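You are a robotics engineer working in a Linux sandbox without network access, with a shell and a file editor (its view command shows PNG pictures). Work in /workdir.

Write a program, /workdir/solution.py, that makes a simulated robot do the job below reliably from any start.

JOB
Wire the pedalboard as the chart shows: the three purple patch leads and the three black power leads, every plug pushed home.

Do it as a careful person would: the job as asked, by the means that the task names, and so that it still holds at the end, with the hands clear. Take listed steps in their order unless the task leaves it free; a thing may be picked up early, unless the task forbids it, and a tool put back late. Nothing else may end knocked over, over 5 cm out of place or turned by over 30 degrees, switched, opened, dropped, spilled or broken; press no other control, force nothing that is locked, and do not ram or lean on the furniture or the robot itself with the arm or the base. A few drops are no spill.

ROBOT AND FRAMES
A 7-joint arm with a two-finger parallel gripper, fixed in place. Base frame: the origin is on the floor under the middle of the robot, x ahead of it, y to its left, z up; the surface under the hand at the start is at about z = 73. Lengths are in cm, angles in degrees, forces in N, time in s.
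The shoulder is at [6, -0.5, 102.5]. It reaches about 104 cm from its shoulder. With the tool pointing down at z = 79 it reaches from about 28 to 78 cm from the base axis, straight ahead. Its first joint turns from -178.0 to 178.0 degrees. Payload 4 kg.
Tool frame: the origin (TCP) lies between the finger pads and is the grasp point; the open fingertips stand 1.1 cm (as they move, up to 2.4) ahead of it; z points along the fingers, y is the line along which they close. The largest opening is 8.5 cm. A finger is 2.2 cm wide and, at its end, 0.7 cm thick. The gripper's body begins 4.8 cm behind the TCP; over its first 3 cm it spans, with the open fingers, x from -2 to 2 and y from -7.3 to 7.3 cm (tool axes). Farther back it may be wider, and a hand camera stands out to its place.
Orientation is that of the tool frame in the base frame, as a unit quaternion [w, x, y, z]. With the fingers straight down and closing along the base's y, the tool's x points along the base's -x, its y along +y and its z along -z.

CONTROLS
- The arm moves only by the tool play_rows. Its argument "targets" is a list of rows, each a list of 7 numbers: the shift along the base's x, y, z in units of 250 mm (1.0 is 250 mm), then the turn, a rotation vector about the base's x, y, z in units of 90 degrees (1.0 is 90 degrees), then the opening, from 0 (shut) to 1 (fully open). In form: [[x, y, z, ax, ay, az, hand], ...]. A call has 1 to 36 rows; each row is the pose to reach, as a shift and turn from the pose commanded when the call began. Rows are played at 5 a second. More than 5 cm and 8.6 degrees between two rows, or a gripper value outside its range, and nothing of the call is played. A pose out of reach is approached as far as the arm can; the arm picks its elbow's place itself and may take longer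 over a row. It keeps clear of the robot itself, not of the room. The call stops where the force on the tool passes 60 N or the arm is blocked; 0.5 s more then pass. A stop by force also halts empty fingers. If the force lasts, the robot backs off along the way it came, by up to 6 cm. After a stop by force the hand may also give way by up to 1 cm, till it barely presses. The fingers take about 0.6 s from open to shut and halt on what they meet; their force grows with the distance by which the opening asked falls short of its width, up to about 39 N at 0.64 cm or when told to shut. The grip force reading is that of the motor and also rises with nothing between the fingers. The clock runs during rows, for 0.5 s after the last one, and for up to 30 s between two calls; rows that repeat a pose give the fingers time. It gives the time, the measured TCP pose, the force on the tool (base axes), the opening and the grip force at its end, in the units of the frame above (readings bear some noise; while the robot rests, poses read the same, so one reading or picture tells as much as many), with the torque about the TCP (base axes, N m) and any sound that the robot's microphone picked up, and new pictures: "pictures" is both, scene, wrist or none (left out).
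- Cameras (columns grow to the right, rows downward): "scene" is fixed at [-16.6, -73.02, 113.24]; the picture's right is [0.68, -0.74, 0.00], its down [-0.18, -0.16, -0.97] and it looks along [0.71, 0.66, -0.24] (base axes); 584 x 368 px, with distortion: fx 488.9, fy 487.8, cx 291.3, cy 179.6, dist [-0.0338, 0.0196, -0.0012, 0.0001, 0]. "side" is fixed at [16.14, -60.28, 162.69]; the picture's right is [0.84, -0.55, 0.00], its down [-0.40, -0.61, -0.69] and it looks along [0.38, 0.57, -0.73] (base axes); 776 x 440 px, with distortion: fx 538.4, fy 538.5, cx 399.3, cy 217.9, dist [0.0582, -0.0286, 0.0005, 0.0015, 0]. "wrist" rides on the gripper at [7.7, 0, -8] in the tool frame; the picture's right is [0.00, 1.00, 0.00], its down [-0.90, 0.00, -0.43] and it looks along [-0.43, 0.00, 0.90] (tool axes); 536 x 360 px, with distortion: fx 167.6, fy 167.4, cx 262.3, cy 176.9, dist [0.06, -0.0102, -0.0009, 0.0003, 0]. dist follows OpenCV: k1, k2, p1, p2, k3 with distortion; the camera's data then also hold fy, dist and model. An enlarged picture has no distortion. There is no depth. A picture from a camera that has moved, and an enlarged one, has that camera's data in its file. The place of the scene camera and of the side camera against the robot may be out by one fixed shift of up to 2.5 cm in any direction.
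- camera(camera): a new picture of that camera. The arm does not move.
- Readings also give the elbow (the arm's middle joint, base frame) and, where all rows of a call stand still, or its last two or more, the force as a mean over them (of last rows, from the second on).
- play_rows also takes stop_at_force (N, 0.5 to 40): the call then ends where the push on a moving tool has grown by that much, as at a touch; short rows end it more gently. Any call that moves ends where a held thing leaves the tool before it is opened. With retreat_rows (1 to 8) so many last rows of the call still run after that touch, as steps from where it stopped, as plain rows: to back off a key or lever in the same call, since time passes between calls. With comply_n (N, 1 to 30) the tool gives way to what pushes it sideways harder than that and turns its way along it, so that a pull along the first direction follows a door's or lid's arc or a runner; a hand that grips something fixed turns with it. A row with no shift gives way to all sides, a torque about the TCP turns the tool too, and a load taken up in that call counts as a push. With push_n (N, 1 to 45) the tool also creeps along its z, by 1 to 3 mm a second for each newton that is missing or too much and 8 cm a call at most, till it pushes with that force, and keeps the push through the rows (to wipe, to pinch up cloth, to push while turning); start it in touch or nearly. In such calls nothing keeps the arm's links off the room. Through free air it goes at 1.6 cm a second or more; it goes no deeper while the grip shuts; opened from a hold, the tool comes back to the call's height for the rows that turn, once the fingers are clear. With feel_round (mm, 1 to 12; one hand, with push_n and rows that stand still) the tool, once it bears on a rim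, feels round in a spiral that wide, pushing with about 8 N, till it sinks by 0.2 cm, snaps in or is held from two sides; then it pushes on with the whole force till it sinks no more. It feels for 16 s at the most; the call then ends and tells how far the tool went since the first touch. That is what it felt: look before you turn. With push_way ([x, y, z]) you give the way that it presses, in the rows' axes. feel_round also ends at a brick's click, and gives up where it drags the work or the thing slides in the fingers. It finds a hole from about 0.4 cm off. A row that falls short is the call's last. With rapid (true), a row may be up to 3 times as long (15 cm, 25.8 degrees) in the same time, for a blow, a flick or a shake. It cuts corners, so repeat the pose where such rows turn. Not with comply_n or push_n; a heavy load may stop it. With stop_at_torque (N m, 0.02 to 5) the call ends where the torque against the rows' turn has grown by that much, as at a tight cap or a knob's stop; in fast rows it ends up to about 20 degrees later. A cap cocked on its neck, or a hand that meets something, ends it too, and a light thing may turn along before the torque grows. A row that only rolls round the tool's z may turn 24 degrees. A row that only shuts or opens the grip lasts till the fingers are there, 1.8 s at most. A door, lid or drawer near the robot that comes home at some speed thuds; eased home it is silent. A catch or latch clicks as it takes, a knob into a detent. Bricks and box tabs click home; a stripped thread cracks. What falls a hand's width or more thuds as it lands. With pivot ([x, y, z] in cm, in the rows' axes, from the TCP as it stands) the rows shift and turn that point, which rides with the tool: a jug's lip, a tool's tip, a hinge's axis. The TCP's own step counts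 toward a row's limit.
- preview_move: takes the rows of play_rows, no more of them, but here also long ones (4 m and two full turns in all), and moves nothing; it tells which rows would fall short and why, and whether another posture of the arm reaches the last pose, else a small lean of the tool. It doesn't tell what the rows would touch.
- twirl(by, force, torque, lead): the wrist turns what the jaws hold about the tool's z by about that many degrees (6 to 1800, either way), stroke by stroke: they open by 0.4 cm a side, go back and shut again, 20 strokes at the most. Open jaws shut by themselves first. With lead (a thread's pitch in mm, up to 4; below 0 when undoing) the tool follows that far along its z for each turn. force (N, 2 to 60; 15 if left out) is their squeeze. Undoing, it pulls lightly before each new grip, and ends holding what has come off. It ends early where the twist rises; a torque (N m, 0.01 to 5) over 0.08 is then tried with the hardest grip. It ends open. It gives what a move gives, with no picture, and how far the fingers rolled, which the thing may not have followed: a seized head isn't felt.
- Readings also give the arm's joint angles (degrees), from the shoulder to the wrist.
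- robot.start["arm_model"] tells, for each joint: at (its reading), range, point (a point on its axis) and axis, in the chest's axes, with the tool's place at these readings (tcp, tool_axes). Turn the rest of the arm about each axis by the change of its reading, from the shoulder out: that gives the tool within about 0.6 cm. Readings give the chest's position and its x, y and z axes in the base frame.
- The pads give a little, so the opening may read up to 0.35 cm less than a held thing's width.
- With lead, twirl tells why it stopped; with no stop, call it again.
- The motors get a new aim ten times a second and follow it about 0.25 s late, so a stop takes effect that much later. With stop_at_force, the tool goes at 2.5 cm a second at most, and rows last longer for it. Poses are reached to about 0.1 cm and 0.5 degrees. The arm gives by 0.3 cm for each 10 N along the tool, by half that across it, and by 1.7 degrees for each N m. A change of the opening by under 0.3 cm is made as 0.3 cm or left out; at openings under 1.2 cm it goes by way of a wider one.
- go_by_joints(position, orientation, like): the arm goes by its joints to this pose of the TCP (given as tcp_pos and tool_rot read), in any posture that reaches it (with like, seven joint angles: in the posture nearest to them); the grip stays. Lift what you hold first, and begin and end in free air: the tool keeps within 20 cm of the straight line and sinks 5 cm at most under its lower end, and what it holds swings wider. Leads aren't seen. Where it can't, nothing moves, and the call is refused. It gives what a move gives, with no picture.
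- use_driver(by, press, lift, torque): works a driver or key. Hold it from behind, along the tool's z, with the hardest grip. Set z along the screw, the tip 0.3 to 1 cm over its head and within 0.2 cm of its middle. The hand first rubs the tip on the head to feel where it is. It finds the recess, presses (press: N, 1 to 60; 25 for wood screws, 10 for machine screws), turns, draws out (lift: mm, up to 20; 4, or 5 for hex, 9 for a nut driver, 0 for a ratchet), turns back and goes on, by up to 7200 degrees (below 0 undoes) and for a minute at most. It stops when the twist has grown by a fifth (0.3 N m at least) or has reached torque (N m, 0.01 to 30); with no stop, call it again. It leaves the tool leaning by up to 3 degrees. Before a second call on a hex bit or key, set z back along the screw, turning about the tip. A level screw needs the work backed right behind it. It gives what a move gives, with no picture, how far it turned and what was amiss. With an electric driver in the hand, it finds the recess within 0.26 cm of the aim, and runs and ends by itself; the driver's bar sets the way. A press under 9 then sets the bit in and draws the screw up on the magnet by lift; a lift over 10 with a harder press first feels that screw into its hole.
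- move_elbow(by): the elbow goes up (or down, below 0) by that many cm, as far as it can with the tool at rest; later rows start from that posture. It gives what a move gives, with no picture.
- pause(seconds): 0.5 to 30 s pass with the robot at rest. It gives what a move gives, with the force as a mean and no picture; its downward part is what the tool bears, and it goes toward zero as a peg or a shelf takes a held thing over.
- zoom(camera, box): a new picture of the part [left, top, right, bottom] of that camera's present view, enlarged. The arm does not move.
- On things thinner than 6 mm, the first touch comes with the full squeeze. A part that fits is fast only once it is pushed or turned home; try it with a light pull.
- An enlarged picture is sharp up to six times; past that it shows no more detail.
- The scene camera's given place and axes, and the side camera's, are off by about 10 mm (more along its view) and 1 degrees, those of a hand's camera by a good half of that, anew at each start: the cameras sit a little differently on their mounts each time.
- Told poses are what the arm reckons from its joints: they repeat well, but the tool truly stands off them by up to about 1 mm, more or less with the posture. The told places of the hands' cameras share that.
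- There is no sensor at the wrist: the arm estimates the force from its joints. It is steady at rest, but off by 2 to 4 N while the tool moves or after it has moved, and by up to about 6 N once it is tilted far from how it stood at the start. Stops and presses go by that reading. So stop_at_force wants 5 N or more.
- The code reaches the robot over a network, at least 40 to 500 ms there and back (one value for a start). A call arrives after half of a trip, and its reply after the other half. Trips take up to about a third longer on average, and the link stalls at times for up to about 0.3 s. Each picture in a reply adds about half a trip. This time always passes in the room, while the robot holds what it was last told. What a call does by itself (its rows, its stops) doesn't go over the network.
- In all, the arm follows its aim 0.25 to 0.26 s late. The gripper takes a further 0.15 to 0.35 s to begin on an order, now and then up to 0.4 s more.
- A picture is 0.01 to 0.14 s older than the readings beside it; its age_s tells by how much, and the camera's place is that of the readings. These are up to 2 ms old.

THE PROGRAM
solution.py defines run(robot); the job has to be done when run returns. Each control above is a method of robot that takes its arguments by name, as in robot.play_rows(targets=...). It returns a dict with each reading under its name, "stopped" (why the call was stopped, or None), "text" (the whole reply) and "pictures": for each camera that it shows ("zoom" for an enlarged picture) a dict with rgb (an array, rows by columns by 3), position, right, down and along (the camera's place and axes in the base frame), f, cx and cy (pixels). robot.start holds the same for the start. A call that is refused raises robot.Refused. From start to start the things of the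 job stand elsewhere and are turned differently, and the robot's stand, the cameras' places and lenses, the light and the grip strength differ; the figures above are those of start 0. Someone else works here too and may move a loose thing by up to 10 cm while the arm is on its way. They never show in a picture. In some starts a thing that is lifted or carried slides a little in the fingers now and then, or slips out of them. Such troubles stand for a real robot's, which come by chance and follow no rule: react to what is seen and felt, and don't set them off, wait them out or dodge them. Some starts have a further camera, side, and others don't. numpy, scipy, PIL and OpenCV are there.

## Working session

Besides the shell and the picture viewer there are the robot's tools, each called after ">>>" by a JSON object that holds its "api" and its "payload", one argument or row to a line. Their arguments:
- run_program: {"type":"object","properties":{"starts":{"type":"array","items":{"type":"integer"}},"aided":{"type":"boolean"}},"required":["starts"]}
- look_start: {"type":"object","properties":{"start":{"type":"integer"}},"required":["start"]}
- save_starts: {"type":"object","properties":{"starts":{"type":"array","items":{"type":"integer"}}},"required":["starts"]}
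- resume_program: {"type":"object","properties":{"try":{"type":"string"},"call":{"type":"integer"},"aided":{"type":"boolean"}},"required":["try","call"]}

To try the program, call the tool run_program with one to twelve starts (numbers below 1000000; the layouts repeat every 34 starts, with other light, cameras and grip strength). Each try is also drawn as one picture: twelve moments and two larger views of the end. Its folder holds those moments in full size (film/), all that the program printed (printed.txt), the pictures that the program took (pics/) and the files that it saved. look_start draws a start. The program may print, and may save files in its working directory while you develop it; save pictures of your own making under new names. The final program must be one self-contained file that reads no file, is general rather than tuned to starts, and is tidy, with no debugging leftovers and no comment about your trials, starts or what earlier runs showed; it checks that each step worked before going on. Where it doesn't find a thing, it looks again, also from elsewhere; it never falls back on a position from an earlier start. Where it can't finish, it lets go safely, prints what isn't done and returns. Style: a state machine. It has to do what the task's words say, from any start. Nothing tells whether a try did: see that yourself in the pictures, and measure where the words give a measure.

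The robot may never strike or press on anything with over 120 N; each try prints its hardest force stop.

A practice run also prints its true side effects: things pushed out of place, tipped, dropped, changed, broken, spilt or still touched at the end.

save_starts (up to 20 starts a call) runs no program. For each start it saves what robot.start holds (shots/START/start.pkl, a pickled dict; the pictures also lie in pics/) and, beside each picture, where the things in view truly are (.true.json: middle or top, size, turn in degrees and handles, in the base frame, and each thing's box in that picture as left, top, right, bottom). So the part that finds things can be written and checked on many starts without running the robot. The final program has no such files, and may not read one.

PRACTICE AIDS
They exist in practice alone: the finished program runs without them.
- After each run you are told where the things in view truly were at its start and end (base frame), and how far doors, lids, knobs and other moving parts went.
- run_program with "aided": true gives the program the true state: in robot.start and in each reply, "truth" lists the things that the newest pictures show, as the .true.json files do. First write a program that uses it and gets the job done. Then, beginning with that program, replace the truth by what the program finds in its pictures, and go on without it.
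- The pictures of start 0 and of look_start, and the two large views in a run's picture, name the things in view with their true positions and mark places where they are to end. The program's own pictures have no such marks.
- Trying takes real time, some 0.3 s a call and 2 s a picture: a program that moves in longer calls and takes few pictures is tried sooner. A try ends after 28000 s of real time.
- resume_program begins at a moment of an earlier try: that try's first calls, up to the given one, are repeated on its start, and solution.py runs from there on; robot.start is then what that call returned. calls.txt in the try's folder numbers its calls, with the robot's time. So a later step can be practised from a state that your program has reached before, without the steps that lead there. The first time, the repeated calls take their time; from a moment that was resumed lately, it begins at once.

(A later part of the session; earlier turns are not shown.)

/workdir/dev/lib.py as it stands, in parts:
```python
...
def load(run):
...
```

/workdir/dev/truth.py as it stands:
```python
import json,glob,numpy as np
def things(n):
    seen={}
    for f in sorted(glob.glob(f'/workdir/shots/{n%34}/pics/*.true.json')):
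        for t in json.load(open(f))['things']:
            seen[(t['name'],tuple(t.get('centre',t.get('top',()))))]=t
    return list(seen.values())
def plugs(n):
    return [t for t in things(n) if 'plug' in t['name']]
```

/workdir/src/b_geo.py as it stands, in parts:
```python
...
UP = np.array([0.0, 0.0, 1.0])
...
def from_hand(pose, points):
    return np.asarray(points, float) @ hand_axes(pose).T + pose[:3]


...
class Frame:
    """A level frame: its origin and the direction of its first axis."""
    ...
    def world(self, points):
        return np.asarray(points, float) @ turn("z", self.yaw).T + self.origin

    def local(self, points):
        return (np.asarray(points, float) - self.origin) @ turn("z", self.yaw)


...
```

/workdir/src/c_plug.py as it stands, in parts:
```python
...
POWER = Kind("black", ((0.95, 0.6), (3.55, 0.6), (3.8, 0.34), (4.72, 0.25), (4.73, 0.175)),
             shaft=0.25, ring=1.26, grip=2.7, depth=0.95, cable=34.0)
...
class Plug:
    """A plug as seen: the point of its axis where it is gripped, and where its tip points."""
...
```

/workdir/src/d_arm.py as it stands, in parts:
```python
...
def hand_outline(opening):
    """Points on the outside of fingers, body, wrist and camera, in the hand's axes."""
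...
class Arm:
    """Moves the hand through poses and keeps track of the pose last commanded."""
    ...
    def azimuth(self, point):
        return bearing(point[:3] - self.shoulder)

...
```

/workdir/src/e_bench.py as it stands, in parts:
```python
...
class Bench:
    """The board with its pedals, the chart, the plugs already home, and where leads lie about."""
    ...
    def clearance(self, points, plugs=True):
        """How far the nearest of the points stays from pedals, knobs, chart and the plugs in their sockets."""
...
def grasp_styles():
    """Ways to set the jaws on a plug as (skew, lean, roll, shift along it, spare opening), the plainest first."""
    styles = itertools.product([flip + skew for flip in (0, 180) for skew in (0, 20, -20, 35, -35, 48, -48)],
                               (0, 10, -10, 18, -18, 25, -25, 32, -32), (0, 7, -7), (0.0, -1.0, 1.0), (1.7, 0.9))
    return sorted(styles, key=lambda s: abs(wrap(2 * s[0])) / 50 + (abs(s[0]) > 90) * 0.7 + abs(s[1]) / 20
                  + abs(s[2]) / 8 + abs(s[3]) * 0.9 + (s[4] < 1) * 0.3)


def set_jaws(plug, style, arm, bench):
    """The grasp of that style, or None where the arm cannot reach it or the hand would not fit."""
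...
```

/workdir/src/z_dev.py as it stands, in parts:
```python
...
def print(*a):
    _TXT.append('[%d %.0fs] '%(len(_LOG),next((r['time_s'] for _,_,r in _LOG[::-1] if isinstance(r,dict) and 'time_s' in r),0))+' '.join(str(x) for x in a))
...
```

>>> {"api": "run_program", "payload": {
  "starts": [22,23,24,25,26,27,28,29,30,31,32,33]
}}

```text
start 22: the program ran to its end; ended at 718 s after 444 calls; force stops 0; side effects: none; picture: runs/016_start22/film.png
truly, at the start (base frame, cm): purple patch lead middle [28.9, 75.2, 73.3]; purple jack plug middle [39.6, 72.6, 73.6], turned -115.0 degrees; purple jack plug middle [37.9, 68.8, 73.6], turned -115.0 degrees; purple patch lead middle [13.1, 53.9, 74.5]; purple jack plug middle [19.3, 63.0, 74.8], turned -45.0 degrees; purple jack plug middle [22.2, 60.0, 74.8], turned -45.0 degrees; purple patch lead middle [16.3, 36.5, 74.5]; purple jack plug middle [25.4, 30.4, 74.8], turned -135.0 degrees; purple jack plug middle [22.4, 27.4, 74.8], turned -135.0 degrees; black power lead middle [43.3, 9.6, 74.5]; black power plug middle [33.9, 16.0, 74.8], turned 45.0 degrees; black power plug middle [36.8, 19.0, 74.8], turned 45.0 degrees; black power lead middle [86.3, 27.0, 73.3]; black power plug middle [76.9, 33.5, 73.6], turned 45.0 degrees; black power plug middle [79.8, 36.5, 73.6], turned 45.0 degrees; black power lead middle [60.4, 7.8, 74.5]
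truly, at the end (base frame, cm): purple patch lead middle [18.2, 38.9, 76.5]; purple jack plug middle [23.7, 48.2, 78.5], turned -45.0 degrees; purple jack plug middle [27.1, 44.7, 78.5], turned -45.0 degrees; purple patch lead middle [40.7, 16.3, 76.6]; purple jack plug middle [46.9, 24.9, 78.5], turned -45.0 degrees; purple jack plug middle [50.0, 21.7, 78.5], turned -45.0 degrees; purple patch lead middle [30.2, 28.0, 76.4]; purple jack plug middle [31.5, 40.3, 78.5], turned -45.0 degrees; purple jack plug middle [42.5, 29.3, 78.5], turned -45.0 degrees; black power lead middle [31.7, 24.2, 76.3]; black power plug middle [34.3, 36.5, 78.5], turned -45.0 degrees; black power plug middle [44.2, 26.6, 78.5], turned -45.0 degrees; black power lead middle [86.3, 27.0, 73.3]; black power plug middle [76.9, 33.5, 73.6], turned 45.0 degrees; black power plug middle [79.8, 36.5, 73.6], turned 45.0 degrees; black power lead middle [37.3, 20.0, 76.6]
[445 718s] Not plugged: POWER 18V, BOOST 18V.

start 23: the program ran to its end; ended at 738 s after 403 calls; force stops 0; side effects: none; picture: runs/016_start23/film.png
truly, at the start (base frame, cm): purple patch lead middle [31.5, 79.4, 73.3]; purple jack plug middle [41.3, 74.2, 73.6], turned -129.0 degrees; purple jack plug middle [38.6, 71.0, 73.6], turned -129.0 degrees; purple patch lead middle [14.5, 59.4, 74.5]; purple jack plug middle [20.6, 68.5, 74.8], turned -45.0 degrees; purple jack plug middle [23.6, 65.5, 74.8], turned -45.0 degrees; purple patch lead middle [17.6, 42.0, 74.5]; purple jack plug middle [26.7, 35.9, 74.8], turned -135.0 degrees; purple jack plug middle [23.8, 32.9, 74.8], turned -135.0 degrees; black power lead middle [44.6, 15.1, 74.5]; black power plug middle [35.2, 21.5,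 74.8], turned 45.0 degrees; black power plug middle [38.1, 24.5, 74.8], turned 45.0 degrees; black power lead middle [84.7, 26.0, 73.3]; black power plug middle [74.1, 30.1, 73.6], turned 58.0 degrees; black power plug middle [76.3, 33.7, 73.6], turned 58.0 degrees; black power lead middle [61.7, 13.3, 74.5]
truly, at the end (base frame, cm): purple patch lead middle [19.5, 44.4, 76.5]; purple jack plug middle [24.9, 53.6, 78.5], turned -45.0 degrees; purple jack plug middle [28.4, 50.1, 78.5], turned -45.0 degrees; purple patch lead middle [42.3, 21.4, 76.8]; purple jack plug middle [48.2, 30.3, 78.5], turned -45.0 degrees; purple jack plug middle [51.4, 27.3, 78.5], turned -45.0 degrees; purple patch lead middle [31.6, 33.5, 76.4]; purple jack plug middle [32.8, 45.8, 78.5], turned -45.0 degrees; purple jack plug middle [43.8, 34.8, 78.5], turned -45.0 degrees; black power lead middle [33.1, 29.7, 76.2]; black power plug middle [35.6, 41.9, 78.5], turned -45.0 degrees; black power plug middle [45.5, 32.1, 78.5], turned -45.0 degrees; black power lead middle [27.6, 35.0, 76.5]; black power plug middle [30.1, 47.5, 78.5], turned -46.0 degrees; black power plug middle [40.0, 37.6, 78.5], turned -45.0 degrees; black power lead middle [38.6, 25.5, 76.6]
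[404 738s] All six leads are plugged in.

start 24: the program ran to its end; ended at 694 s after 389 calls; force stops 0; side effects: none; picture: runs/016_start24/film.png
truly, at the start (base frame, cm): purple patch lead middle [66.5, 39.3, 73.3]; purple jack plug middle [72.2, 29.9, 73.6], turned -160.0 degrees; purple jack plug middle [68.2, 28.4, 73.6], turned -160.0 degrees; purple patch lead middle [44.4, 29.3, 74.5]; purple jack plug middle [55.2, 31.4, 74.8], turned -90.0 degrees; purple jack plug middle [55.2, 27.2, 74.8], turned -90.0 degrees; purple patch lead middle [34.3, 14.9, 74.5]; purple jack plug middle [36.4, 4.1, 74.8], turned 180.0 degrees; purple jack plug middle [32.2, 4.1, 74.8], turned 180.0 degrees; black power lead middle [34.3, -23.3, 74.5]; black power plug middle [32.2, -12.0, 74.8], turned 0.0 degrees; black power plug middle [36.4, -12.0, 74.8], turned 0.0 degrees; black power lead middle [65.6, -41.5, 73.3]; black power plug middle [66.9, -30.1, 73.6], turned -17.0 degrees; black power plug middle [70.9, -31.4, 73.6], turned -17.0 degrees; black power lead middle [45.0, -36.7, 74.5]
truly, at the end (base frame, cm): purple patch lead middle [37.4, 14.5, 76.5]; purple jack plug middle [47.7, 17.8, 78.5], turned -90.0 degrees; purple jack plug middle [47.8, 12.9, 78.5], turned -90.0 degrees; purple patch lead middle [37.2, -16.7, 76.6]; purple jack plug middle [47.7, -15.1, 78.5], turned -90.0 degrees; purple jack plug middle [47.7, -19.5, 78.5], turned -90.0 degrees; purple patch lead middle [38.1, -1.1, 76.4]; purple jack plug middle [47.6, 6.7, 78.5], turned -90.0 degrees; purple jack plug middle [47.7, -8.9, 78.5], turned -91.0 degrees; black power lead middle [36.5, -4.8, 76.3]; black power plug middle [47.0, 2.0, 78.5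], turned -90.0 degrees; black power plug middle [47.0, -12.0, 78.5], turned -91.0 degrees; black power lead middle [36.9, 2.8, 77.1]; black power plug middle [47.0, 9.8, 78.5], turned 90.0 degrees; black power plug middle [47.0, -4.2, 78.5], turned 89.0 degrees; black power lead middle [37.4, -11.6, 76.5]
[390 694s] All six leads are plugged in.

start 25: the program ran to its end; ended at 999 s after 587 calls; force stops 0; side effects: none; picture: runs/016_start25/film.png
truly, at the start (base frame, cm): purple patch lead middle [33.2, 78.7, 73.3]; purple jack plug middle [43.9, 76.1, 73.6], turned -115.0 degrees; purple jack plug middle [42.1, 72.3, 73.6], turned -115.0 degrees; purple patch lead middle [17.5, 57.6, 74.5]; purple jack plug middle [23.8, 66.7, 74.8], turned -46.0 degrees; purple jack plug middle [26.7, 63.7, 74.8], turned -45.0 degrees; purple patch lead middle [20.5, 40.3, 74.5]; purple jack plug middle [29.6, 34.1, 74.8], turned -136.0 degrees; purple jack plug middle [26.6, 31.1, 74.8], turned -135.0 degrees; black power lead middle [47.3, 13.1, 74.5]; black power plug middle [37.9, 19.6, 74.8], turned 44.0 degrees; black power plug middle [40.9, 22.6, 74.8], turned 45.0 degrees; black power lead middle [91.5, 28.4, 73.3]; black power plug middle [80.1, 28.6, 73.6], turned 78.0 degrees; black power plug middle [81.0, 32.7, 73.6], turned 78.0 degrees; black power lead middle [64.4, 11.2, 74.5]
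truly, at the end (base frame, cm): purple patch lead middle [25.6, 42.1, 77.2]; purple jack plug middle [28.0, 51.9, 78.5], turned 135.0 degrees; purple jack plug middle [31.4, 48.4, 78.5], turned -46.0 degrees; purple patch lead middle [45.0, 19.5, 76.8]; purple jack plug middle [51.0, 28.3, 78.5], turned -46.0 degrees; purple jack plug middle [54.1, 25.2, 78.5], turned -46.0 degrees; purple patch lead middle [34.4, 31.6, 76.4]; purple jack plug middle [35.8, 43.9, 78.5], turned -45.0 degrees; purple jack plug middle [46.7, 32.8, 78.5], turned -46.0 degrees; black power lead middle [35.8, 27.9, 76.3]; black power plug middle [38.6, 40.1, 78.5], turned -45.0 degrees; black power plug middle [48.4, 30.1, 78.5], turned -46.0 degrees; black power lead middle [30.6, 33.1, 76.7]; black power plug middle [33.1, 45.6, 78.4], turned -46.0 degrees; black power plug middle [42.9, 35.7, 78.5], turned -46.0 degrees; black power lead middle [41.4, 23.5, 76.5]
[588 999s] All six leads are plugged in.

start 26: the program ran to its end; ended at 2 s after 6 calls; force stops 0; side effects: none; picture: runs/016_start26/film.png
truly, at the start (base frame, cm): purple patch lead middle [66.3, 29.0, 73.3]; purple jack plug middle [68.6, 18.2, 73.6], turned -179.0 degrees; purple jack plug middle [64.4, 18.2, 73.6], turned -179.0 degrees; purple patch lead middle [43.0, 13.5, 74.5]; purple jack plug middle [53.8, 15.6, 74.8], turned -90.0 degrees; purple jack plug middle [53.8, 11.4, 74.8], turned -90.0 degrees; purple patch lead middle [33.0, -0.9, 74.5]; purple jack plug middle [35.1, -11.7, 74.8], turned 180.0 degrees; purple jack plug middle [30.9, -11.7, 74.8], turned -180.0 degrees; black power lead middle [33.0, -39.1, 74.5]; black power plug middle [30.9, -27.9, 74.8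], turned 0.0 degrees; black power plug middle [35.1, -27.9, 74.8], turned 0.0 degrees; black power lead middle [63.4, -49.1, 73.3]; black power plug middle [64.1, -37.6, 73.6], turned -17.0 degrees; black power plug middle [68.1, -38.9, 73.6], turned -17.0 degrees; black power lead middle [43.8, -52.5, 74.5]
truly, at the end (base frame, cm): purple patch lead middle [66.3, 29.0, 73.3]; purple jack plug middle [68.6, 18.2, 73.6], turned -179.0 degrees; purple jack plug middle [64.4, 18.2, 73.6], turned -179.0 degrees; purple patch lead middle [43.0, 13.5, 74.5]; purple jack plug middle [53.8, 15.6, 74.8], turned -90.0 degrees; purple jack plug middle [53.8, 11.4, 74.8], turned -90.0 degrees; purple patch lead middle [33.0, -0.9, 74.5]; purple jack plug middle [35.1, -11.7, 74.8], turned 180.0 degrees; purple jack plug middle [30.9, -11.7, 74.8], turned -180.0 degrees; black power lead middle [33.0, -39.1, 74.5]; black power plug middle [30.9, -27.9, 74.8], turned 0.0 degrees; black power plug middle [35.1, -27.9, 74.8], turned 0.0 degrees; black power lead middle [63.4, -49.1, 73.3]; black power plug middle [64.1, -37.6, 73.6], turned -17.0 degrees; black power plug middle [68.1, -38.9, 73.6], turned -17.0 degrees; black power lead middle [43.8, -52.5, 74.5]
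[7 1s] Not plugged: PHASER IN, BOOST OUT, POWER 9V, PHASER 9V, POWER 12V, REVERB 12V, PHASER OUT, REVERB IN, POWER 18V, BOOST 18V, BOOST IN, INPUT OUT.

start 27: the program ran to its end; ended at 704 s after 401 calls; force stops 0; side effects: none; picture: runs/016_start27/film.png
truly, at the start (base frame, cm): purple patch lead middle [27.8, 80.0, 73.3]; purple jack plug middle [36.4, 73.1, 73.6], turned -139.0 degrees; purple jack plug middle [33.2, 70.4, 73.6], turned -139.0 degrees; purple patch lead middle [9.5, 58.3, 74.5]; purple jack plug middle [15.6, 67.5, 74.8], turned -45.0 degrees; purple jack plug middle [18.6, 64.6, 74.8], turned -45.0 degrees; purple patch lead middle [12.8, 41.0, 74.5]; purple jack plug middle [21.9, 35.0, 74.8], turned -135.0 degrees; purple jack plug middle [19.0, 32.0, 74.8], turned -135.0 degrees; black power lead middle [39.9, 14.3, 74.5]; black power plug middle [30.5, 20.6, 74.8], turned 45.0 degrees; black power plug middle [33.4, 23.6, 74.8], turned 45.0 degrees; black power lead middle [81.5, 26.5, 73.3]; black power plug middle [71.3, 31.6, 73.6], turned 53.0 degrees; black power plug middle [73.8, 34.9, 73.6], turned 53.0 degrees; black power lead middle [57.1, 12.5, 74.5]
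truly, at the end (base frame, cm): purple patch lead middle [14.6, 43.5, 76.5]; purple jack plug middle [20.0, 52.7, 78.5], turned -45.0 degrees; purple jack plug middle [23.5, 49.2, 78.5], turned -45.0 degrees; purple patch lead middle [37.5, 20.6, 76.7]; purple jack plug middle [43.4, 29.5, 78.5], turned -45.0 degrees; purple jack plug middle [46.6, 26.4, 78.5], turned -45.0 degrees; purple patch lead middle [26.7, 32.5, 76.4]; purple jack plug middle [27.9, 44.8, 78.5], turned -45.0 degrees; purple jack plug middle [39.1, 33.9, 78.5], turned -45.0 degrees; black power lead middle [28.3, 28.8, 76.2]; black power plug middle [30.8, 41.1, 78.5], turned -45.0 degrees; black power plug middle [40.7, 31.2, 78.5], turned -46.0 degrees; black power lead middle [22.8, 34.8, 76.9]; black power plug middle [25.3, 46.6, 78.5], turned -48.0 degrees; black power plug middle [35.2, 36.7, 78.5], turned 134.0 degrees; black power lead middle [33.9, 24.6, 76.5]
[402 704s] All six leads are plugged in.

start 28: the program ran to its end; ended at 633 s after 363 calls; force stops 0; side effects: none; picture: runs/016_start28/film.png
truly, at the start (base frame, cm): purple patch lead middle [73.3, 38.8, 73.3]; purple jack plug middle [73.3, 27.8, 73.6], turned 169.0 degrees; purple jack plug middle [69.2, 28.6, 73.6], turned 169.0 degrees; purple patch lead middle [43.6, 26.0, 74.5]; purple jack plug middle [54.4, 28.0, 74.8], turned -91.0 degrees; purple jack plug middle [54.4, 23.8, 74.8], turned -90.0 degrees; purple patch lead middle [33.4, 11.6, 74.5]; purple jack plug middle [35.5, 0.8, 74.8], turned 179.0 degrees; purple jack plug middle [31.3, 0.8, 74.8], turned 180.0 degrees; black power lead middle [33.1, -26.5, 74.5]; black power plug middle [31.1, -15.3, 74.8],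 turned -1.0 degrees; black power plug middle [35.3, -15.4, 74.8], turned 0.0 degrees; black power lead middle [66.9, -40.8, 73.3]; black power plug middle [63.7, -29.8, 73.6], turned 6.0 degrees; black power plug middle [67.9, -29.4, 73.6], turned 6.0 degrees; black power lead middle [43.8, -40.0, 74.5]
truly, at the end (base frame, cm): purple patch lead middle [36.4, 11.7, 76.5]; purple jack plug middle [46.7, 14.5, 78.5], turned -91.0 degrees; purple jack plug middle [46.8, 9.6, 78.5], turned -91.0 degrees; purple patch lead middle [35.9, -20.4, 76.7]; purple jack plug middle [46.4, -18.4, 78.5], turned -91.0 degrees; purple jack plug middle [46.4, -22.8, 78.5], turned -91.0 degrees; purple patch lead middle [37.1, -4.4, 76.4]; purple jack plug middle [46.7, 3.4, 78.5], turned -90.0 degrees; purple jack plug middle [46.6, -12.2, 78.5], turned -91.0 degrees; black power lead middle [35.4, -8.0, 76.2]; black power plug middle [46.0, -1.3, 78.5], turned -90.0 degrees; black power plug middle [45.8, -15.3, 78.5], turned -91.0 degrees; black power lead middle [35.4, -0.4, 76.6]; black power plug middle [46.0, 6.5, 78.5], turned -90.0 degrees; black power plug middle [45.9, -7.5, 78.5], turned -90.0 degrees; black power lead middle [36.3, -15.0, 76.6]
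[364 633s] All six leads are plugged in.

start 29: the program ran to its end; ended at 776 s after 467 calls; force stops 0; side effects: none; picture: runs/016_start29/film.png
truly, at the start (base frame, cm): purple patch lead middle [83.3, 42.7, 73.3]; purple jack plug middle [83.3, 31.6, 73.6], turned 169.0 degrees; purple jack plug middle [79.2, 32.5, 73.6], turned 169.0 degrees; purple patch lead middle [57.3, 42.4, 74.5]; purple jack plug middle [68.1, 44.6, 74.8], turned -90.0 degrees; purple jack plug middle [68.1, 40.4, 74.8], turned -90.0 degrees; purple patch lead middle [47.4, 27.9, 74.5]; purple jack plug middle [49.6, 17.1, 74.8], turned -180.0 degrees; purple jack plug middle [45.4, 17.0, 74.8], turned -180.0 degrees; black power lead middle [47.7, -10.3, 74.5]; black power plug middle [45.5, 0.9, 74.8], turned 0.0 degrees; black power plug middle [49.7, 0.9, 74.8], turned 0.0 degrees; black power lead middle [82.2, -36.2, 73.3]; black power plug middle [79.7, -25.1, 73.6], turned 2.0 degrees; black power plug middle [83.9, -24.9, 73.6], turned 2.0 degrees; black power lead middle [58.6, -23.6, 74.5]
truly, at the end (base frame, cm): purple patch lead middle [50.4, 29.4, 77.1]; purple jack plug middle [60.8, 26.0, 78.5], turned -90.0 degrees; purple jack plug middle [60.7, 30.9, 78.5], turned 91.0 degrees; purple patch lead middle [50.5, -4.0, 76.8]; purple jack plug middle [61.0, -2.0, 78.5], turned -90.0 degrees; purple jack plug middle [61.0, -6.4, 78.5], turned -90.0 degrees; purple patch lead middle [51.3, 11.9, 76.4]; purple jack plug middle [60.9, 19.8, 78.5], turned -89.0 degrees; purple jack plug middle [60.9, 4.2, 78.5], turned -90.0 degrees; black power lead middle [49.8, 8.2, 76.2]; black power plug middle [60.2, 15.1, 78.5], turned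 -89.0 degrees; black power plug middle [60.3, 1.1, 78.5], turned -90.0 degrees; black power lead middle [49.6, 15.8, 76.6]; black power plug middle [60.1, 22.9, 78.5], turned -89.0 degrees; black power plug middle [60.2, 8.9, 78.5], turned -90.0 degrees; black power lead middle [50.8, 1.3, 76.6]
[468 776s] All six leads are plugged in.

start 30: the program ran to its end; ended at 689 s after 364 calls; force stops 0; side effects: none; picture: runs/016_start30/film.png
truly, at the start (base frame, cm): purple patch lead middle [64.8, 46.0, 73.3]; purple jack plug middle [69.4, 36.0, 73.6], turned -167.0 degrees; purple jack plug middle [65.3, 35.0, 73.6], turned -166.0 degrees; purple patch lead middle [42.8, 35.0, 74.5]; purple jack plug middle [53.6, 37.3, 74.8], turned -89.0 degrees; purple jack plug middle [53.6, 33.1, 74.8], turned -89.0 degrees; purple patch lead middle [32.9, 20.5, 74.5]; purple jack plug middle [35.2, 9.7, 74.8], turned -179.0 degrees; purple jack plug middle [31.0, 9.6, 74.8], turned -179.0 degrees; black power lead middle [33.4, -17.7, 74.5]; black power plug middle [31.2, -6.5, 74.8], turned 1.0 degrees; black power plug middle [35.4, -6.4, 74.8], turned 1.0 degrees; black power lead middle [67.1, -33.0, 73.3]; black power plug middle [68.8, -21.7, 73.6], turned -20.0 degrees; black power plug middle [72.8, -23.1, 73.6], turned -20.0 degrees; black power lead middle [44.4, -30.9, 74.5]
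truly, at the end (base frame, cm): purple patch lead middle [35.9, 20.7, 76.5]; purple jack plug middle [46.2, 23.6, 78.5], turned -89.0 degrees; purple jack plug middle [46.4, 18.7, 78.5], turned -89.0 degrees; purple patch lead middle [36.1, -11.4, 76.7]; purple jack plug middle [46.7, -9.3, 78.5], turned -90.0 degrees; purple jack plug middle [46.6, -13.7, 78.5], turned -89.0 degrees; purple patch lead middle [36.9, 4.6, 76.4]; purple jack plug middle [46.4, 12.5, 78.5], turned -89.0 degrees; purple jack plug middle [46.6, -3.1, 78.5], turned -90.0 degrees; black power lead middle [35.4, 0.9, 76.2]; black power plug middle [45.8, 7.8, 78.5], turned -89.0 degrees; black power plug middle [45.9, -6.2, 78.5], turned -91.0 degrees; black power lead middle [35.2, 8.5, 76.5]; black power plug middle [45.7, 15.6, 78.5], turned -90.0 degrees; black power plug middle [45.9, 1.6, 78.5], turned -90.0 degrees; black power lead middle [36.4, -6.1, 76.5]
[365 689s] All six leads are plugged in.

start 31: the program ran to its end; ended at 702 s after 405 calls; force stops 0; side effects: none; picture: runs/016_start31/film.png
truly, at the start (base frame, cm): purple patch lead middle [28.6, 80.1, 73.3]; purple jack plug middle [38.7, 75.6, 73.6], turned -125.0 degrees; purple jack plug middle [36.3, 72.2, 73.6], turned -125.0 degrees; purple patch lead middle [10.1, 58.4, 74.5]; purple jack plug middle [16.3, 67.6, 74.8], turned -45.0 degrees; purple jack plug middle [19.2, 64.6, 74.8], turned -45.0 degrees; purple patch lead middle [13.3, 41.1, 74.5]; purple jack plug middle [22.4, 35.0, 74.8], turned -135.0 degrees; purple jack plug middle [19.4, 32.0, 74.8], turned -135.0 degrees; black power lead middle [40.3, 14.2, 74.5]; black power plug middle [30.8, 20.6, 74.8],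 turned 45.0 degrees; black power plug middle [33.8, 23.6, 74.8], turned 45.0 degrees; black power lead middle [84.4, 25.2, 73.3]; black power plug middle [72.9, 25.4, 73.6], turned 78.0 degrees; black power plug middle [73.8, 29.5, 73.6], turned 78.0 degrees; black power lead middle [57.4, 12.3, 74.5]
truly, at the end (base frame, cm): purple patch lead middle [14.8, 43.6, 76.5]; purple jack plug middle [20.6, 52.6, 78.5], turned -45.0 degrees; purple jack plug middle [24.0, 49.1, 78.5], turned -45.0 degrees; purple patch lead middle [37.9, 20.4, 76.7]; purple jack plug middle [43.8, 29.3, 78.5], turned -45.0 degrees; purple jack plug middle [46.9, 26.2, 78.5], turned -45.0 degrees; purple patch lead middle [27.2, 32.5, 76.4]; purple jack plug middle [28.4, 44.8, 78.5], turned -45.0 degrees; purple jack plug middle [39.4, 33.7, 78.5], turned -45.0 degrees; black power lead middle [28.8, 28.7, 76.1]; black power plug middle [31.3, 41.0, 78.5], turned -45.0 degrees; black power plug middle [41.2, 31.1, 78.5], turned -46.0 degrees; black power lead middle [23.3, 34.0, 76.4]; black power plug middle [25.8, 46.5, 78.5], turned -46.0 degrees; black power plug middle [35.7, 36.6, 78.5], turned -46.0 degrees; black power lead middle [34.3, 24.5, 76.5]
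[406 702s] All six leads are plugged in.

start 32: the program ran to its end; ended at 738 s after 401 calls; force stops 0; side effects: none; picture: runs/016_start32/film.png
truly, at the start (base frame, cm): purple patch lead middle [77.6, 33.2, 73.3]; purple jack plug middle [73.0, 23.2, 73.6], turned 145.0 degrees; purple jack plug middle [69.6, 25.6, 73.6], turned 145.0 degrees; purple patch lead middle [43.1, 26.5, 74.5]; purple jack plug middle [53.9, 28.5, 74.8], turned -91.0 degrees; purple jack plug middle [53.9, 24.3, 74.8], turned -91.0 degrees; purple patch lead middle [32.9, 12.2, 74.5]; purple jack plug middle [34.9, 1.4, 74.8], turned 179.0 degrees; purple jack plug middle [30.7, 1.4, 74.8], turned 179.0 degrees; black power lead middle [32.5, -25.9, 74.5]; black power plug middle [30.5, -14.7, 74.8], turned -1.0 degrees; black power plug middle [34.7, -14.7, 74.8], turned -1.0 degrees; black power lead middle [69.3, -46.0, 73.3]; black power plug middle [65.7, -35.1, 73.6], turned 8.0 degrees; black power plug middle [69.9, -34.6, 73.6], turned 8.0 degrees; black power lead middle [43.1, -39.5, 74.5]
truly, at the end (base frame, cm): purple patch lead middle [35.9, 12.5, 76.5]; purple jack plug middle [46.4, 15.0, 78.5], turned -91.0 degrees; purple jack plug middle [46.2, 10.1, 78.5], turned -91.0 degrees; purple patch lead middle [35.3, -19.7, 76.7]; purple jack plug middle [45.8, -17.9, 78.5], turned -91.0 degrees; purple jack plug middle [45.7, -22.3, 78.5], turned -91.0 degrees; purple patch lead middle [36.5, -3.8, 76.4]; purple jack plug middle [46.2, 3.9, 78.5], turned -91.0 degrees; purple jack plug middle [46.0, -11.7, 78.5], turned -91.0 degrees; black power lead middle [34.8, -7.4, 76.3]; black power plug middle [45.4, -0.8, 78.5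], turned -91.0 degrees; black power plug middle [45.2, -14.7, 78.5], turned -92.0 degrees; black power lead middle [35.1, 0.0, 77.0]; black power plug middle [45.5, 7.0, 78.5], turned 90.0 degrees; black power plug middle [45.3, -7.0, 78.5], turned 90.0 degrees; black power lead middle [35.7, -14.4, 76.5]
[402 738s] All six leads are plugged in.

start 33: the program ran to its end; ended at 649 s after 385 calls; force stops 0; side effects: none; picture: runs/016_start33/film.png
truly, at the start (base frame, cm): purple patch lead middle [65.5, 55.1, 73.3]; purple jack plug middle [69.7, 44.9, 73.6], turned -169.0 degrees; purple jack plug middle [65.6, 44.1, 73.6], turned -169.0 degrees; purple patch lead middle [42.8, 49.9, 74.5]; purple jack plug middle [53.6, 52.0, 74.8], turned -90.0 degrees; purple jack plug middle [53.6, 47.8, 74.8], turned -90.0 degrees; purple patch lead middle [32.8, 35.4, 74.5]; purple jack plug middle [34.9, 24.6, 74.8], turned 180.0 degrees; purple jack plug middle [30.7, 24.6, 74.8], turned -180.0 degrees; black power lead middle [32.9, -2.7, 74.5]; black power plug middle [30.7, 8.5, 74.8], turned 0.0 degrees; black power plug middle [34.9, 8.5, 74.8], turned 0.0 degrees; black power lead middle [72.8, -22.6, 73.3]; black power plug middle [64.2, -15.1, 73.6], turned 38.0 degrees; black power plug middle [67.6, -12.5, 73.6], turned 38.0 degrees; black power lead middle [43.7, -16.1, 74.5]
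truly, at the end (base frame, cm): purple patch lead middle [35.8, 35.7, 76.5]; purple jack plug middle [46.2, 38.4, 78.5], turned -90.0 degrees; purple jack plug middle [46.2, 33.5, 78.5], turned -90.0 degrees; purple patch lead middle [35.7, 3.5, 76.8]; purple jack plug middle [46.3, 5.5, 78.5], turned -90.0 degrees; purple jack plug middle [46.3, 1.1, 78.5], turned -90.0 degrees; purple patch lead middle [36.6, 19.5, 76.4]; purple jack plug middle [46.3, 27.3, 78.5], turned -90.0 degrees; purple jack plug middle [46.2, 11.7, 78.5], turned -90.0 degrees; black power lead middle [35.0, 15.8, 76.2]; black power plug middle [45.5, 22.6, 78.5], turned -90.0 degrees; black power plug middle [45.5, 8.6, 78.5], turned -91.0 degrees; black power lead middle [34.9, 23.4, 76.6]; black power plug middle [45.5, 30.4, 78.5], turned -90.0 degrees; black power plug middle [45.5, 16.4, 78.5], turned -90.0 degrees; black power lead middle [36.0, 8.8, 76.6]
[386 649s] All six leads are plugged in.
```

```bash
cd /workdir && cat runs/016_start26/notes.txt | cut -c1-400; python3 tmp/odd.py 016 | cut -c1-2200; python3 - <<'E'
import pickle,numpy as np
for n in (26,25,24,22):
    L=pickle.load(open('/workdir/runs/016_start%d/log.pkl'%n,'rb')); s=L[0][2]
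    print(n,s['tcp_pos'],s['tool_rot'],s['joint angles'],s['chest position'],[ (c[0],c[2]['joint angles'] if isinstance(c[2],dict) and 'joint angles' in c[2] else '') for c in L[1:4]])
print(s['arm_model']['range'])
E
```

```text
[3 1s] REFUSED go_by_joints it found no way there; nothing moved
[4 1s] REFUSED go_by_joints it found no way there; nothing moved
[5 1s] REFUSED go_by_joints it found no way there; nothing moved
[6 1s] REFUSED go_by_joints it found no way there; nothing moved
[7 1s] REFUSED go_by_joints it found no way there; nothing moved
[7 1s] Not plugged: PHASER IN, BOOST OUT, POWER 9V, PHASER 9V, POWER 12V, REVERB 12V, PHASER OUT, REVERB IN, POWER 18V, BOOST 18V, BOOST IN, INPUT OUT.
== 016_start22 c58 in hand 0.14 d-0.19 y-0.06 (1.0 1.2) 1.27 | c260 no grasp | c268 no grasp | c276 no grasp | c284 no grasp | c292 no grasp | c300 no grasp | c308 no grasp | c316 no grasp | c324 no grasp | c332 no grasp | c340 no grasp | c348 no grasp | c356 no grasp | c364 no grasp | c377 grasp False [0. 0. 7.] short -0.03 width 1.32 | c380 put down [ 9. 35. 1.] -69 | c445 Not plugged: POWER 18V, BOOST 18V.
== 016_start23 c256 !! ['row 12 (row 12: joint 4 at its end ; short by 0.4 cm and 6.0 degrees | c263 grasp False [ 0. -18. -7.] short -0.06 width 1.12 | c266 put down [ 8. -38. 1.] 58 | c331 !! ['row 12 (row 12: joint 4 at its end ; short by 0.4 cm and 5.0 degrees | c338 grasp False [-20. -18. 7.] short 0.01 width 1.32 | c341 put down [ 1. 29. 1.] -73
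== 016_start24 c3 REF | c4 REF | c5 REF | c6 REF | c267 grasp False [ 0. 0. -7.] short -0.02 width 1.16 | c270 put down [ 9. -40. 1.] 57 | c350 in hand 0.22 d-0.24 y0.07 (0.8 1.1) 1.28
== 016_start25 c61 MISS PHASER IN | c68 MISS PHASER IN | c205 in hand 0.04 d0.17 y0.12 (0.5 1.0) 1.12 | c236 stop 1.98 15 | c275 !! ['row 12 (row 12: joint 4 at its end ; short by 0.2 cm and 5.0 degrees | c282 grasp False [ 0. -25. 0.] short -0.00 width 1.12 | c285 put down [ -1. -32. 1.] 79 | c355 grasp False [48. 25. 0.] short 0.02 width 1.31 | c358 put down [ 2. 37. 1.] -22 | c368 BOOST IN plug [ 4.2 36.7 0.7] -67 free 0.93 -14 score 0.63 1.04 PROPPED | c373 grasp False [ 0. -14. 0.] short -0.01 width 1.31 | c376 put down [-0. 31. 1.] -67 | c387 BOOST IN plug [ 0.2 30.8 0.7] -80 free 0.63 -10 score 0.69 0.93 PROPPED | c401 in hand 0.05 d-0.52 y0.09 (0.8 0.8) 1.34 | c404 MISS BOOST IN | c408 in hand 0.10 d-0.16 y0.04 (0.9 0.8) 1.34 | c410 put down [-6. 27. 1.] 0 | c421 BOOST IN plug [-5.8 27.6 0.7] -1 free 0.85 -12 score 0.57 1.01 PROPPED | c426 grasp False [ 20. -12. 0.] short 0.05 width 1.31 | c429 put down [-2. 32. 1.] 19 | c440 BOOST IN plug [-2.1 32.1 0.7] 21 free 0.75 -13 score 0.57 0.96 PROPPED | c445 grasp False [ 20. -13. 0.] short -0.08 width 1.34 | c448 put down [ 2. 30. 1.] 41 | c459 BOOST IN plug [ 2. 30.5 0.7] 43 free 0.67 -10 score 0.57 0.99 PROPPED | c464 grasp False [ 20. -10. 0.] short -0.00 width 1.41 | c467 put down [ 6. 29. 1.] 63 | c478 BOOST IN plug [ 6.3 29.6 0.7] 80 free -0.10 4 score 0.49 0.50 | c485 gripped 0.31 d-0.58 y-0.00 (0.6 0.7) 1.34 | c492 in hand 0.17 d0.15 y0.10 (0.7 1.2) 1.34 | c495 stop 1.39 15 | c496 MISS BOOST IN | c503 stop 1.42 15 | c504 MISS BOOST IN | c511 stop 1.42 15 | c512 MISS BOOST IN | c516 in hand -0.08 d0.14 y0.02 (0.8 1.2) 1.34 | c519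 stop 0.72 15 | c520 MISS BOOST IN | c523 put down [-4. 24. 1.] 0 | c533 BOOST IN plug [-4.6 24.6 0.7] -2 free 0.76 -10 score 0.61 1.08 PROPPED | c550 stop 2.04 15
== 016_start26 c3 REF | c4 REF | c5 REF | c6 REF | c7 REF | c7 Not plugged: PHASER IN, BOOST OUT, POWER 9V, PHASER 9V, POWER 12V, REVERB 12V, PHASER OUT, REVERB IN, POWER 18V, BOOST 18V, BOOST IN, INPUT OUT.
== 016_start27 c109 in hand -0.10 d0.17 y0.03 (0.9 1.1) 1.08 | c149 POWER 12V plug [ 7.7 -33.5 0.6] -1 free 0.14 -2 score 0.66 0.69 | c163 in hand -0.02 d0.20 y0.04 (0.9 1.1) 1.08 | c189 in hand -0.06 d0.17 y0.04 (0.8 1.1) 1.12 | c261 grasp False [-48. 32. 0.] short -0.01 width 1.12 | c264 put down [ 9. -41. 1.] 51 | c282 gripped 0.33 d-0.42 y0.06 (0.7 0.6) 1.12 | c336 grasp False [ 0. -10. 7.] short 0.03 width 1.33 | c339 put down [ 9. 29. 1.] -63
== 016_start28 
== 016_start29 c186 in hand 0.02 d0.14 y0.08 (0.8 1.1) 1.12 | c204 grasp False [ 0. 10. 0.] short 0.01 width 1.28 | c207 put down [-4. 25. 1.] 0 | c235 stop 1.94 15 | c274 !! ['row 12 (row 12: joint 4 at its end ; short by 0.1 cm and 4.0 degrees | c281 grasp False [ 20. -25. -7.] short 0.03 width 1.16 | c284 put down [ 1. -36. 1.] 81 | c348 no grasp | c357 !! ['row 8 (row 8: joint 4 at its end ; short by 0.3 cm and 5.0 degrees)' | c364 grasp False [-20. -25. 7.] short -0.05 width 1.36 | c367 put down [-1. 29. 1.] -61 | c383 grasp False [-180. 0. 0.] short 0.01 width 1.28 | c386 put down [-3. 29. 1.] -67 | c402 grasp False [-180. 0. 0.] short -0.08 width 1.28 | c405 put down [-5. 27. 1.] -64
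== 016_start30 c135 in hand 0.04 d0.14 y0.10 (0.8 1.1) 1.12
== 016_start31 c3 REF | c260 !! ['row 20 (row 20: joint 4 at its end ; short by 0.5 cm and 6.0 degrees | c267 grasp False [ 0. -10. 0.] short -0.06 width 1.12 | c270 put down [ 9. -40. 1.] 78 | c341 grasp False [48. 25. 0.] short -0.12 width 1.27 | c344 put down [ 0. 28. 1.] -32
== 016_start32 c260 grasp False [ 0. 0. -7.] short 0.02 width 1.12 | c263 put down [ 9. -41. 1.] 38 | c315 in hand -0.06 d0.21 y0.04 (0.9 1.1) 1.12 | c335 grasp False [-180. 0. 0.] short -0.03 width 1.28 | c338 put down [ 9. 35. 1.] -65
== 016_start33 c319 grasp False [0. 0. 7.] short 0.05 width 1.33 | c322 put down [ 7. 29. 1.] -63
26 [44.72, 10.88, 111.57] [0.0, 0.0, 1.0, 0.0] [-26.0, 21.6, -62.3, 78.6, 19.0, 90.9, 145.7] [0.01, 0.02, 102.48] [('play_rows', [-23.8, 21.3, -62.1, 70.2, 19.0, 98.9, 146.5]), ('go_by_joints', ''), ('go_by_joints', '')]
25 [40.4, 23.63, 109.56] [0.0, 0.0, 1.0, 0.0] [23.4, 15.1, -14.8, 80.2, 3.8, 85.2, 141.9] [-0.02, 0.0, 102.48] [('play_rows', [23.7, 15.2, -15.3, 68.3, 4.0, 96.9, 142.0]), ('go_by_joints', [-5.9, 19.8, -44.5, 67.0, -165.8, -98.2, -14.6]), ('camera', '')]
24 [41.44, 12.17, 101.57] [0.001, 0.001, 1.0, 0.001] [-21.9, 18.1, -53.2, 98.7, 15.2, 70.8, 145.0] [0.0, -0.01, 102.48] [('play_rows', [-21.7, 14.2, -54.5, 75.3, 11.6, 96.1, 149.2]), ('go_by_joints', ''), ('go_by_joints', '')]
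22 [26.4, 36.73, 103.94] [0.0, 0.001, 1.0, 0.0] [61.1, 16.0, 0.5, 88.8, -0.2, 75.2, 119.3] [-0.0, -0.03, 102.5] [('play_rows', [60.2, 14.8, -0.8, 68.3, 0.2, 96.9, 118.9]), ('go_by_joints', [-5.1, 19.7, -42.9, 66.7, -166.6, -98.3, -14.2]), ('camera', '')]
[[-175.0, 175.0], [-126.0, 126.0], [-175.0, 175.0], [2.0, 145.0], [-175.0, 175.0], [-117.0, 117.0], [-175.0, 175.0]]
```

```bash
cd /workdir && cat > tmp/fk.py <<'E'
import sys; sys.path.insert(0,'dev')
from lib import *
import glob
def make(s):
    m=s['arm_model']; at=np.array(m['at']); P=np.array(m['point']); A=np.array(m['axis']); c=np.array(s['chest position'])
    def fk(q):
        R=np.eye(3); t=np.zeros(3)
        for p,a,d in zip(P,A,np.radians(np.array(q)-at)):
            r=Rotation.from_rotvec(a*d).as_matrix(); t=R@(p-r@p)+t; R=R@r
        return R@np.array(m['tcp'])+t+c, R@np.array(m['tool_axes']).T
    return fk
if __name__=='__main__':
  for d in sorted(glob.glob('runs/01[56]_start*')):
    L=pickle.load(open(d+'/log.pkl','rb')); fk=make(L[0][2]); q0=np.array(L[1][2]['joint angles']); out=[]
    for n,k,r in L[2:8]:
        if n!='go_by_joints': break
        if isinstance(r,str): out.append('REF'); continue
        q1=np.array(r['joint angles']); T=np.array([fk(q0+(q1-q0)*t)[0] for t in np.linspace(0,1,30)])
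        a,b=T[0],T[-1]; u=np.clip((T-a)@(b-a)/((b-a)@(b-a)),0,1); dev=np.linalg.norm(T-a-u[:,None]*(b-a),axis=1).max()
        out.append('%s dev %.0f dt %.1f'%(q1.round(),dev,r['time_s']-L[1][2]['time_s']))
    print(d[5:],np.round(L[1][2]['tcp_pos']),q0.round(),*out)
  a=Arm(type('R',(),dict(start=L[0][2]))); print(a.shoulder,a.upper_arm,a.forearm,a.hand_length)
E
python3 tmp/fk.py; sed -n 1,12p runs/016_start22/calls.txt | cut -c1-200; grep -n "plug \[" runs/016_start22/notes.txt | sed -n 9,14p; grep chart runs/016_start22/notes.txt; grep row runs/016_start22/notes.txt
```

```text
015_start12 [ 46.  -3. 116.] [127. -39.  77.  74.  41. 110. 144.] REF [ -41.   16.  -37.   71. -171.  -96.    6.] dev 60 dt 19.5
015_start13 [ 36. -28. 116.] [ -38.   14.    8.   70.   -2.   96. -135.] REF REF [  28.   20.  -44.   66. -166.  -98.  -23.] dev 57 dt 17.4
015_start14 [ 44.   8. 116.] [-35.  27. -81.  72.  27. 102. 141.] REF REF [  39.   17.  -24.   66. -173.  -98.  -17.] dev 47 dt 16.4
015_start15 [ 25.  40. 116.] [ 63.  18.  -3.  64.   1.  98. 114.] [  -5.   20.  -44.   67. -166.  -98.  -14.] dev 48 dt 13.1
015_start16 [ 45.   9. 116.] [-30.  24. -70.  70.  23. 100. 145.] REF REF [  28.   20.  -45.   66. -165.  -99.  -23.] dev 48 dt 19.8
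015_start17 [ 48.  29. 116.] [ 29.  30. -14.  46.   7. 104. 141.] [  -5.   20.  -43.   67. -166.  -98.  -14.] dev 46 dt 16.8
015_start18 [ 40.  26. 116.] [ 32.  16.  -8.  67.   2.  97. 141.] REF [ -40.   16.  -37.   70. -170.  -97.    5.] dev 49 dt 14.8
015_start19 [ 44.  14. 116.] [-19.  22. -64.  70.  20.  99. 141.] [  -4.   19.  -41.   67. -167.  -98.  -14.] dev 46 dt 17.7
015_start20 [ 34. -31. 116.] [ -47.   14.    3.   69.   -1.   97. -130.] [  -6.   20.  -45.   67. -166.  -98.  -15.] dev 52 dt 14.6
015_start4 [ 26.  40. 116.] [ 61.  19.  -4.  62.   1.  99. 116.] [  -5.   19.  -42.   67. -167.  -98.  -14.] dev 48 dt 12.1
015_start8 [ 24.  39. 116.] [ 73.  16.  11.  66.  -3.  98. 117.] [  -4.   19.  -41.   67. -167.  -98.  -14.] dev 48 dt 14.8
015_start9 [ 27.  37. 116.] [ 58.  16.  -3.  67.   1.  97. 119.] [  -4.   19.  -41.   67. -167.  -98.  -14.] dev 48 dt 12.2
016_start22 [ 26.  37. 116.] [ 60.  15.  -1.  68.   0.  97. 119.] [  -5.   20.  -43.   67. -167.  -98.  -14.] dev 48 dt 11.9
016_start23 [ 13.  40. 116.] [77. 13. -4. 70.  1. 96. 99.] [  -5.   20.  -43.   67. -166.  -98.  -14.] dev 50 dt 13.7
016_start24 [ 41.  12. 116.] [-22.  14. -54.  75.  12.  96. 149.] REF REF REF REF [ -58.    5.  -83.   85. -175.  -95.   -4.] dev 44 dt 14.8
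016_start25 [ 40.  24. 116.] [ 24.  15. -15.  68.   4.  97. 142.] [  -6.   20.  -44.   67. -166.  -98.  -15.] dev 46 dt 14.8
016_start26 [ 45.  11. 116.] [-24.  21. -62.  70.  19.  99. 146.] REF REF REF REF REF
016_start27 [ 45.   9. 116.] [-29.  23. -67.  70.  21. 100. 148.] [  -5.   20.  -43.   67. -166.  -98.  -14.] dev 46 dt 17.0
016_start28 [ 46.   2. 116.] [-42.  36. -95.  70.  39. 108. 140.] [  -6.   20.  -45.   67. -166.  -98.  -14.] dev 45 dt 17.9
016_start29 [ 35.  30. 116.] [ 44.  14.  -1.  69.   0.  97. 134.] [  -5.   20.  -42.   67. -167.  -98.  -14.] dev 47 dt 14.6
016_start30 [ 45.  30. 116.] [ 32.  27. -11.  51.   5. 102. 139.] [  -5.   19.  -42.   67. -167.  -98.  -14.] dev 46 dt 12.1
016_start31 [ 35.  30. 116.] [ 46.  14.  -1.  69.   0.  97. 133.] REF [ -40.   16.  -37.   70. -170.  -97.    5.] dev 50 dt 13.0
016_start32 [ 35. -29. 116.] [ -43.   13.    4.   70.   -1.   96. -134.] [  -5.   20.  -44.   67. -166.  -99.  -15.] dev 51 dt 14.2
016_start33 [ 38.  25. 116.] [ 33.  14.  -7.  70.   2.  96. 141.] [  -6.   20.  -45.   67. -166.  -98.  -15.] dev 46 dt 12.3
[  6.     0.   102.49] 42.07592304394522 31.440117684258116 30.950016155084633
1 2.2 s play_rows
2 14.1 s go_by_joints
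3 14.2 s camera
4 16.9 s play_rows
5 17.0 s camera
6 19.2 s play_rows
7 19.3 s zoom
8 21.8 s play_rows
9 24.6 s play_rows
10 26.0 s play_rows
11 28.4 s play_rows
12 28.5 s zoom
66:[260 434s] POWER 18V plug [ 31.3 -29.9  -0.6] 90 free 0.33 -10 score 0.87 0.92 
68:[268 445s] POWER 18V plug [ 27.1 -29.9  -0.6] 90 free 0.36 -9 score 0.89 0.95 
70:[276 457s] POWER 18V plug [ 31.3 -29.9  -0.6] 90 free 0.44 -8 score 0.86 0.90 
72:[284 468s] POWER 18V plug [ 27.1 -29.9  -0.6] 90 free 0.30 -11 score 0.89 0.95 
74:[292 479s] POWER 18V plug [ 31.3 -29.9  -0.6] 90 free 0.30 -7 score 0.86 0.90 
76:[300 491s] POWER 18V plug [ 27.1 -29.9  -0.6] 90 free 0.38 -11 score 0.89 0.95 
[37 65s] chart [23. -4. -1.] plugs b8,-33 b8,-38 b27,-30 b31,-30 b-16,-12 b-11,-12 p-16,7 p-11,7 p6,28 p6,32 p24,25 p28,27
[21 40s] row [37.1  34.72 74.1 ] 45.0 [7.0e-03 3.1e+01]
```

```bash
cd /workdir && cat > tmp/nog.py <<'E'
import sys; sys.path.insert(0,'dev')
from lib import *
L,S,P,row=load('016_start22'); b=Bench(row); b.chart=Frame(*S['chart']); a=Arm(type('R',(),dict(start=L[0][2])))
print(row.local(b.chart.origin),b.chart.yaw-row.yaw)
for uv in ((27.1,-29.9),(31.3,-29.9)):
    plug=Plug(POWER,row.world([*uv,-0.6]),row.yaw+90); print(plug.point,a.azimuth(plug.point),b.chart.local(plug.point))
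    import collections; C=collections.Counter()
    for st in grasp_styles():
        r0,c0,f0=a.reaches,b.clearance,b.floor
        g=set_jaws(plug,st,a,b)
        b.clearance=lambda *x,**k:9; g1=set_jaws(plug,st,a,b); del b.clearance
        a.reaches=lambda *x,**k:True; g2=set_jaws(plug,st,a,b); del a.reaches
        C[(g is not None,g1 is not None,g2 is not None)]+=1
        if g1 is not None and C[(False,True,False)]<8: 
            sw=np.vstack([from_hand(g1.pose, hand_outline(g1.opening) + h * UP) for h in (0,1.5,3,5,7)]); print(st,b.clearance(sw))
    print(C)
E
python3 tmp/nog.py; python3 tmp/show.py 3 520 016_start22:248-262
```

```text
[22.92 -4.04 -1.2 ] 3.0
[77.45 32.79 73.5 ] 24.6722854844051 [  2.82 -26.05   0.6 ]
(20, -25, 0, 0.0, 1.7) -2.6443896726792957
(0, -18, -7, 0.0, 0.9) -1.7544799695032296
(0, -25, -7, 0.0, 1.7) -2.4388953781476816
(35, -18, 0, 0.0, 1.7) -2.3179648151915515
(20, -25, 0, 0.0, 0.9) -2.52744099079019
(20, -32, 0, 0.0, 1.7) -3.415535508779526
(0, -25, -7, 0.0, 0.9) -2.461466617551588
Counter({(False, False, False): 1849, (False, False, True): 279, (False, True, False): 140})
[80.42 35.76 73.5 ] 25.68348499962492 [  7.01 -26.27   0.6 ]
(35, -32, 0, 0.0, 1.7) -4.686744500270432
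(48, -25, 0, 0.0, 1.7) -3.893312933442971
(20, -25, -7, 0.0, 0.9) -3.2831783561890084
(35, -32, 0, 0.0, 0.9) -4.347525261807862
(48, -25, 0, 0.0, 0.9) -3.610470220968363
(48, -32, 0, 0.0, 1.7) -4.447765217700654
(35, -25, 0, -1.0, 1.7) -4.97849870376778
Counter({(False, False, False): 1994, (False, False, True): 222, (False, True, False): 52})
```

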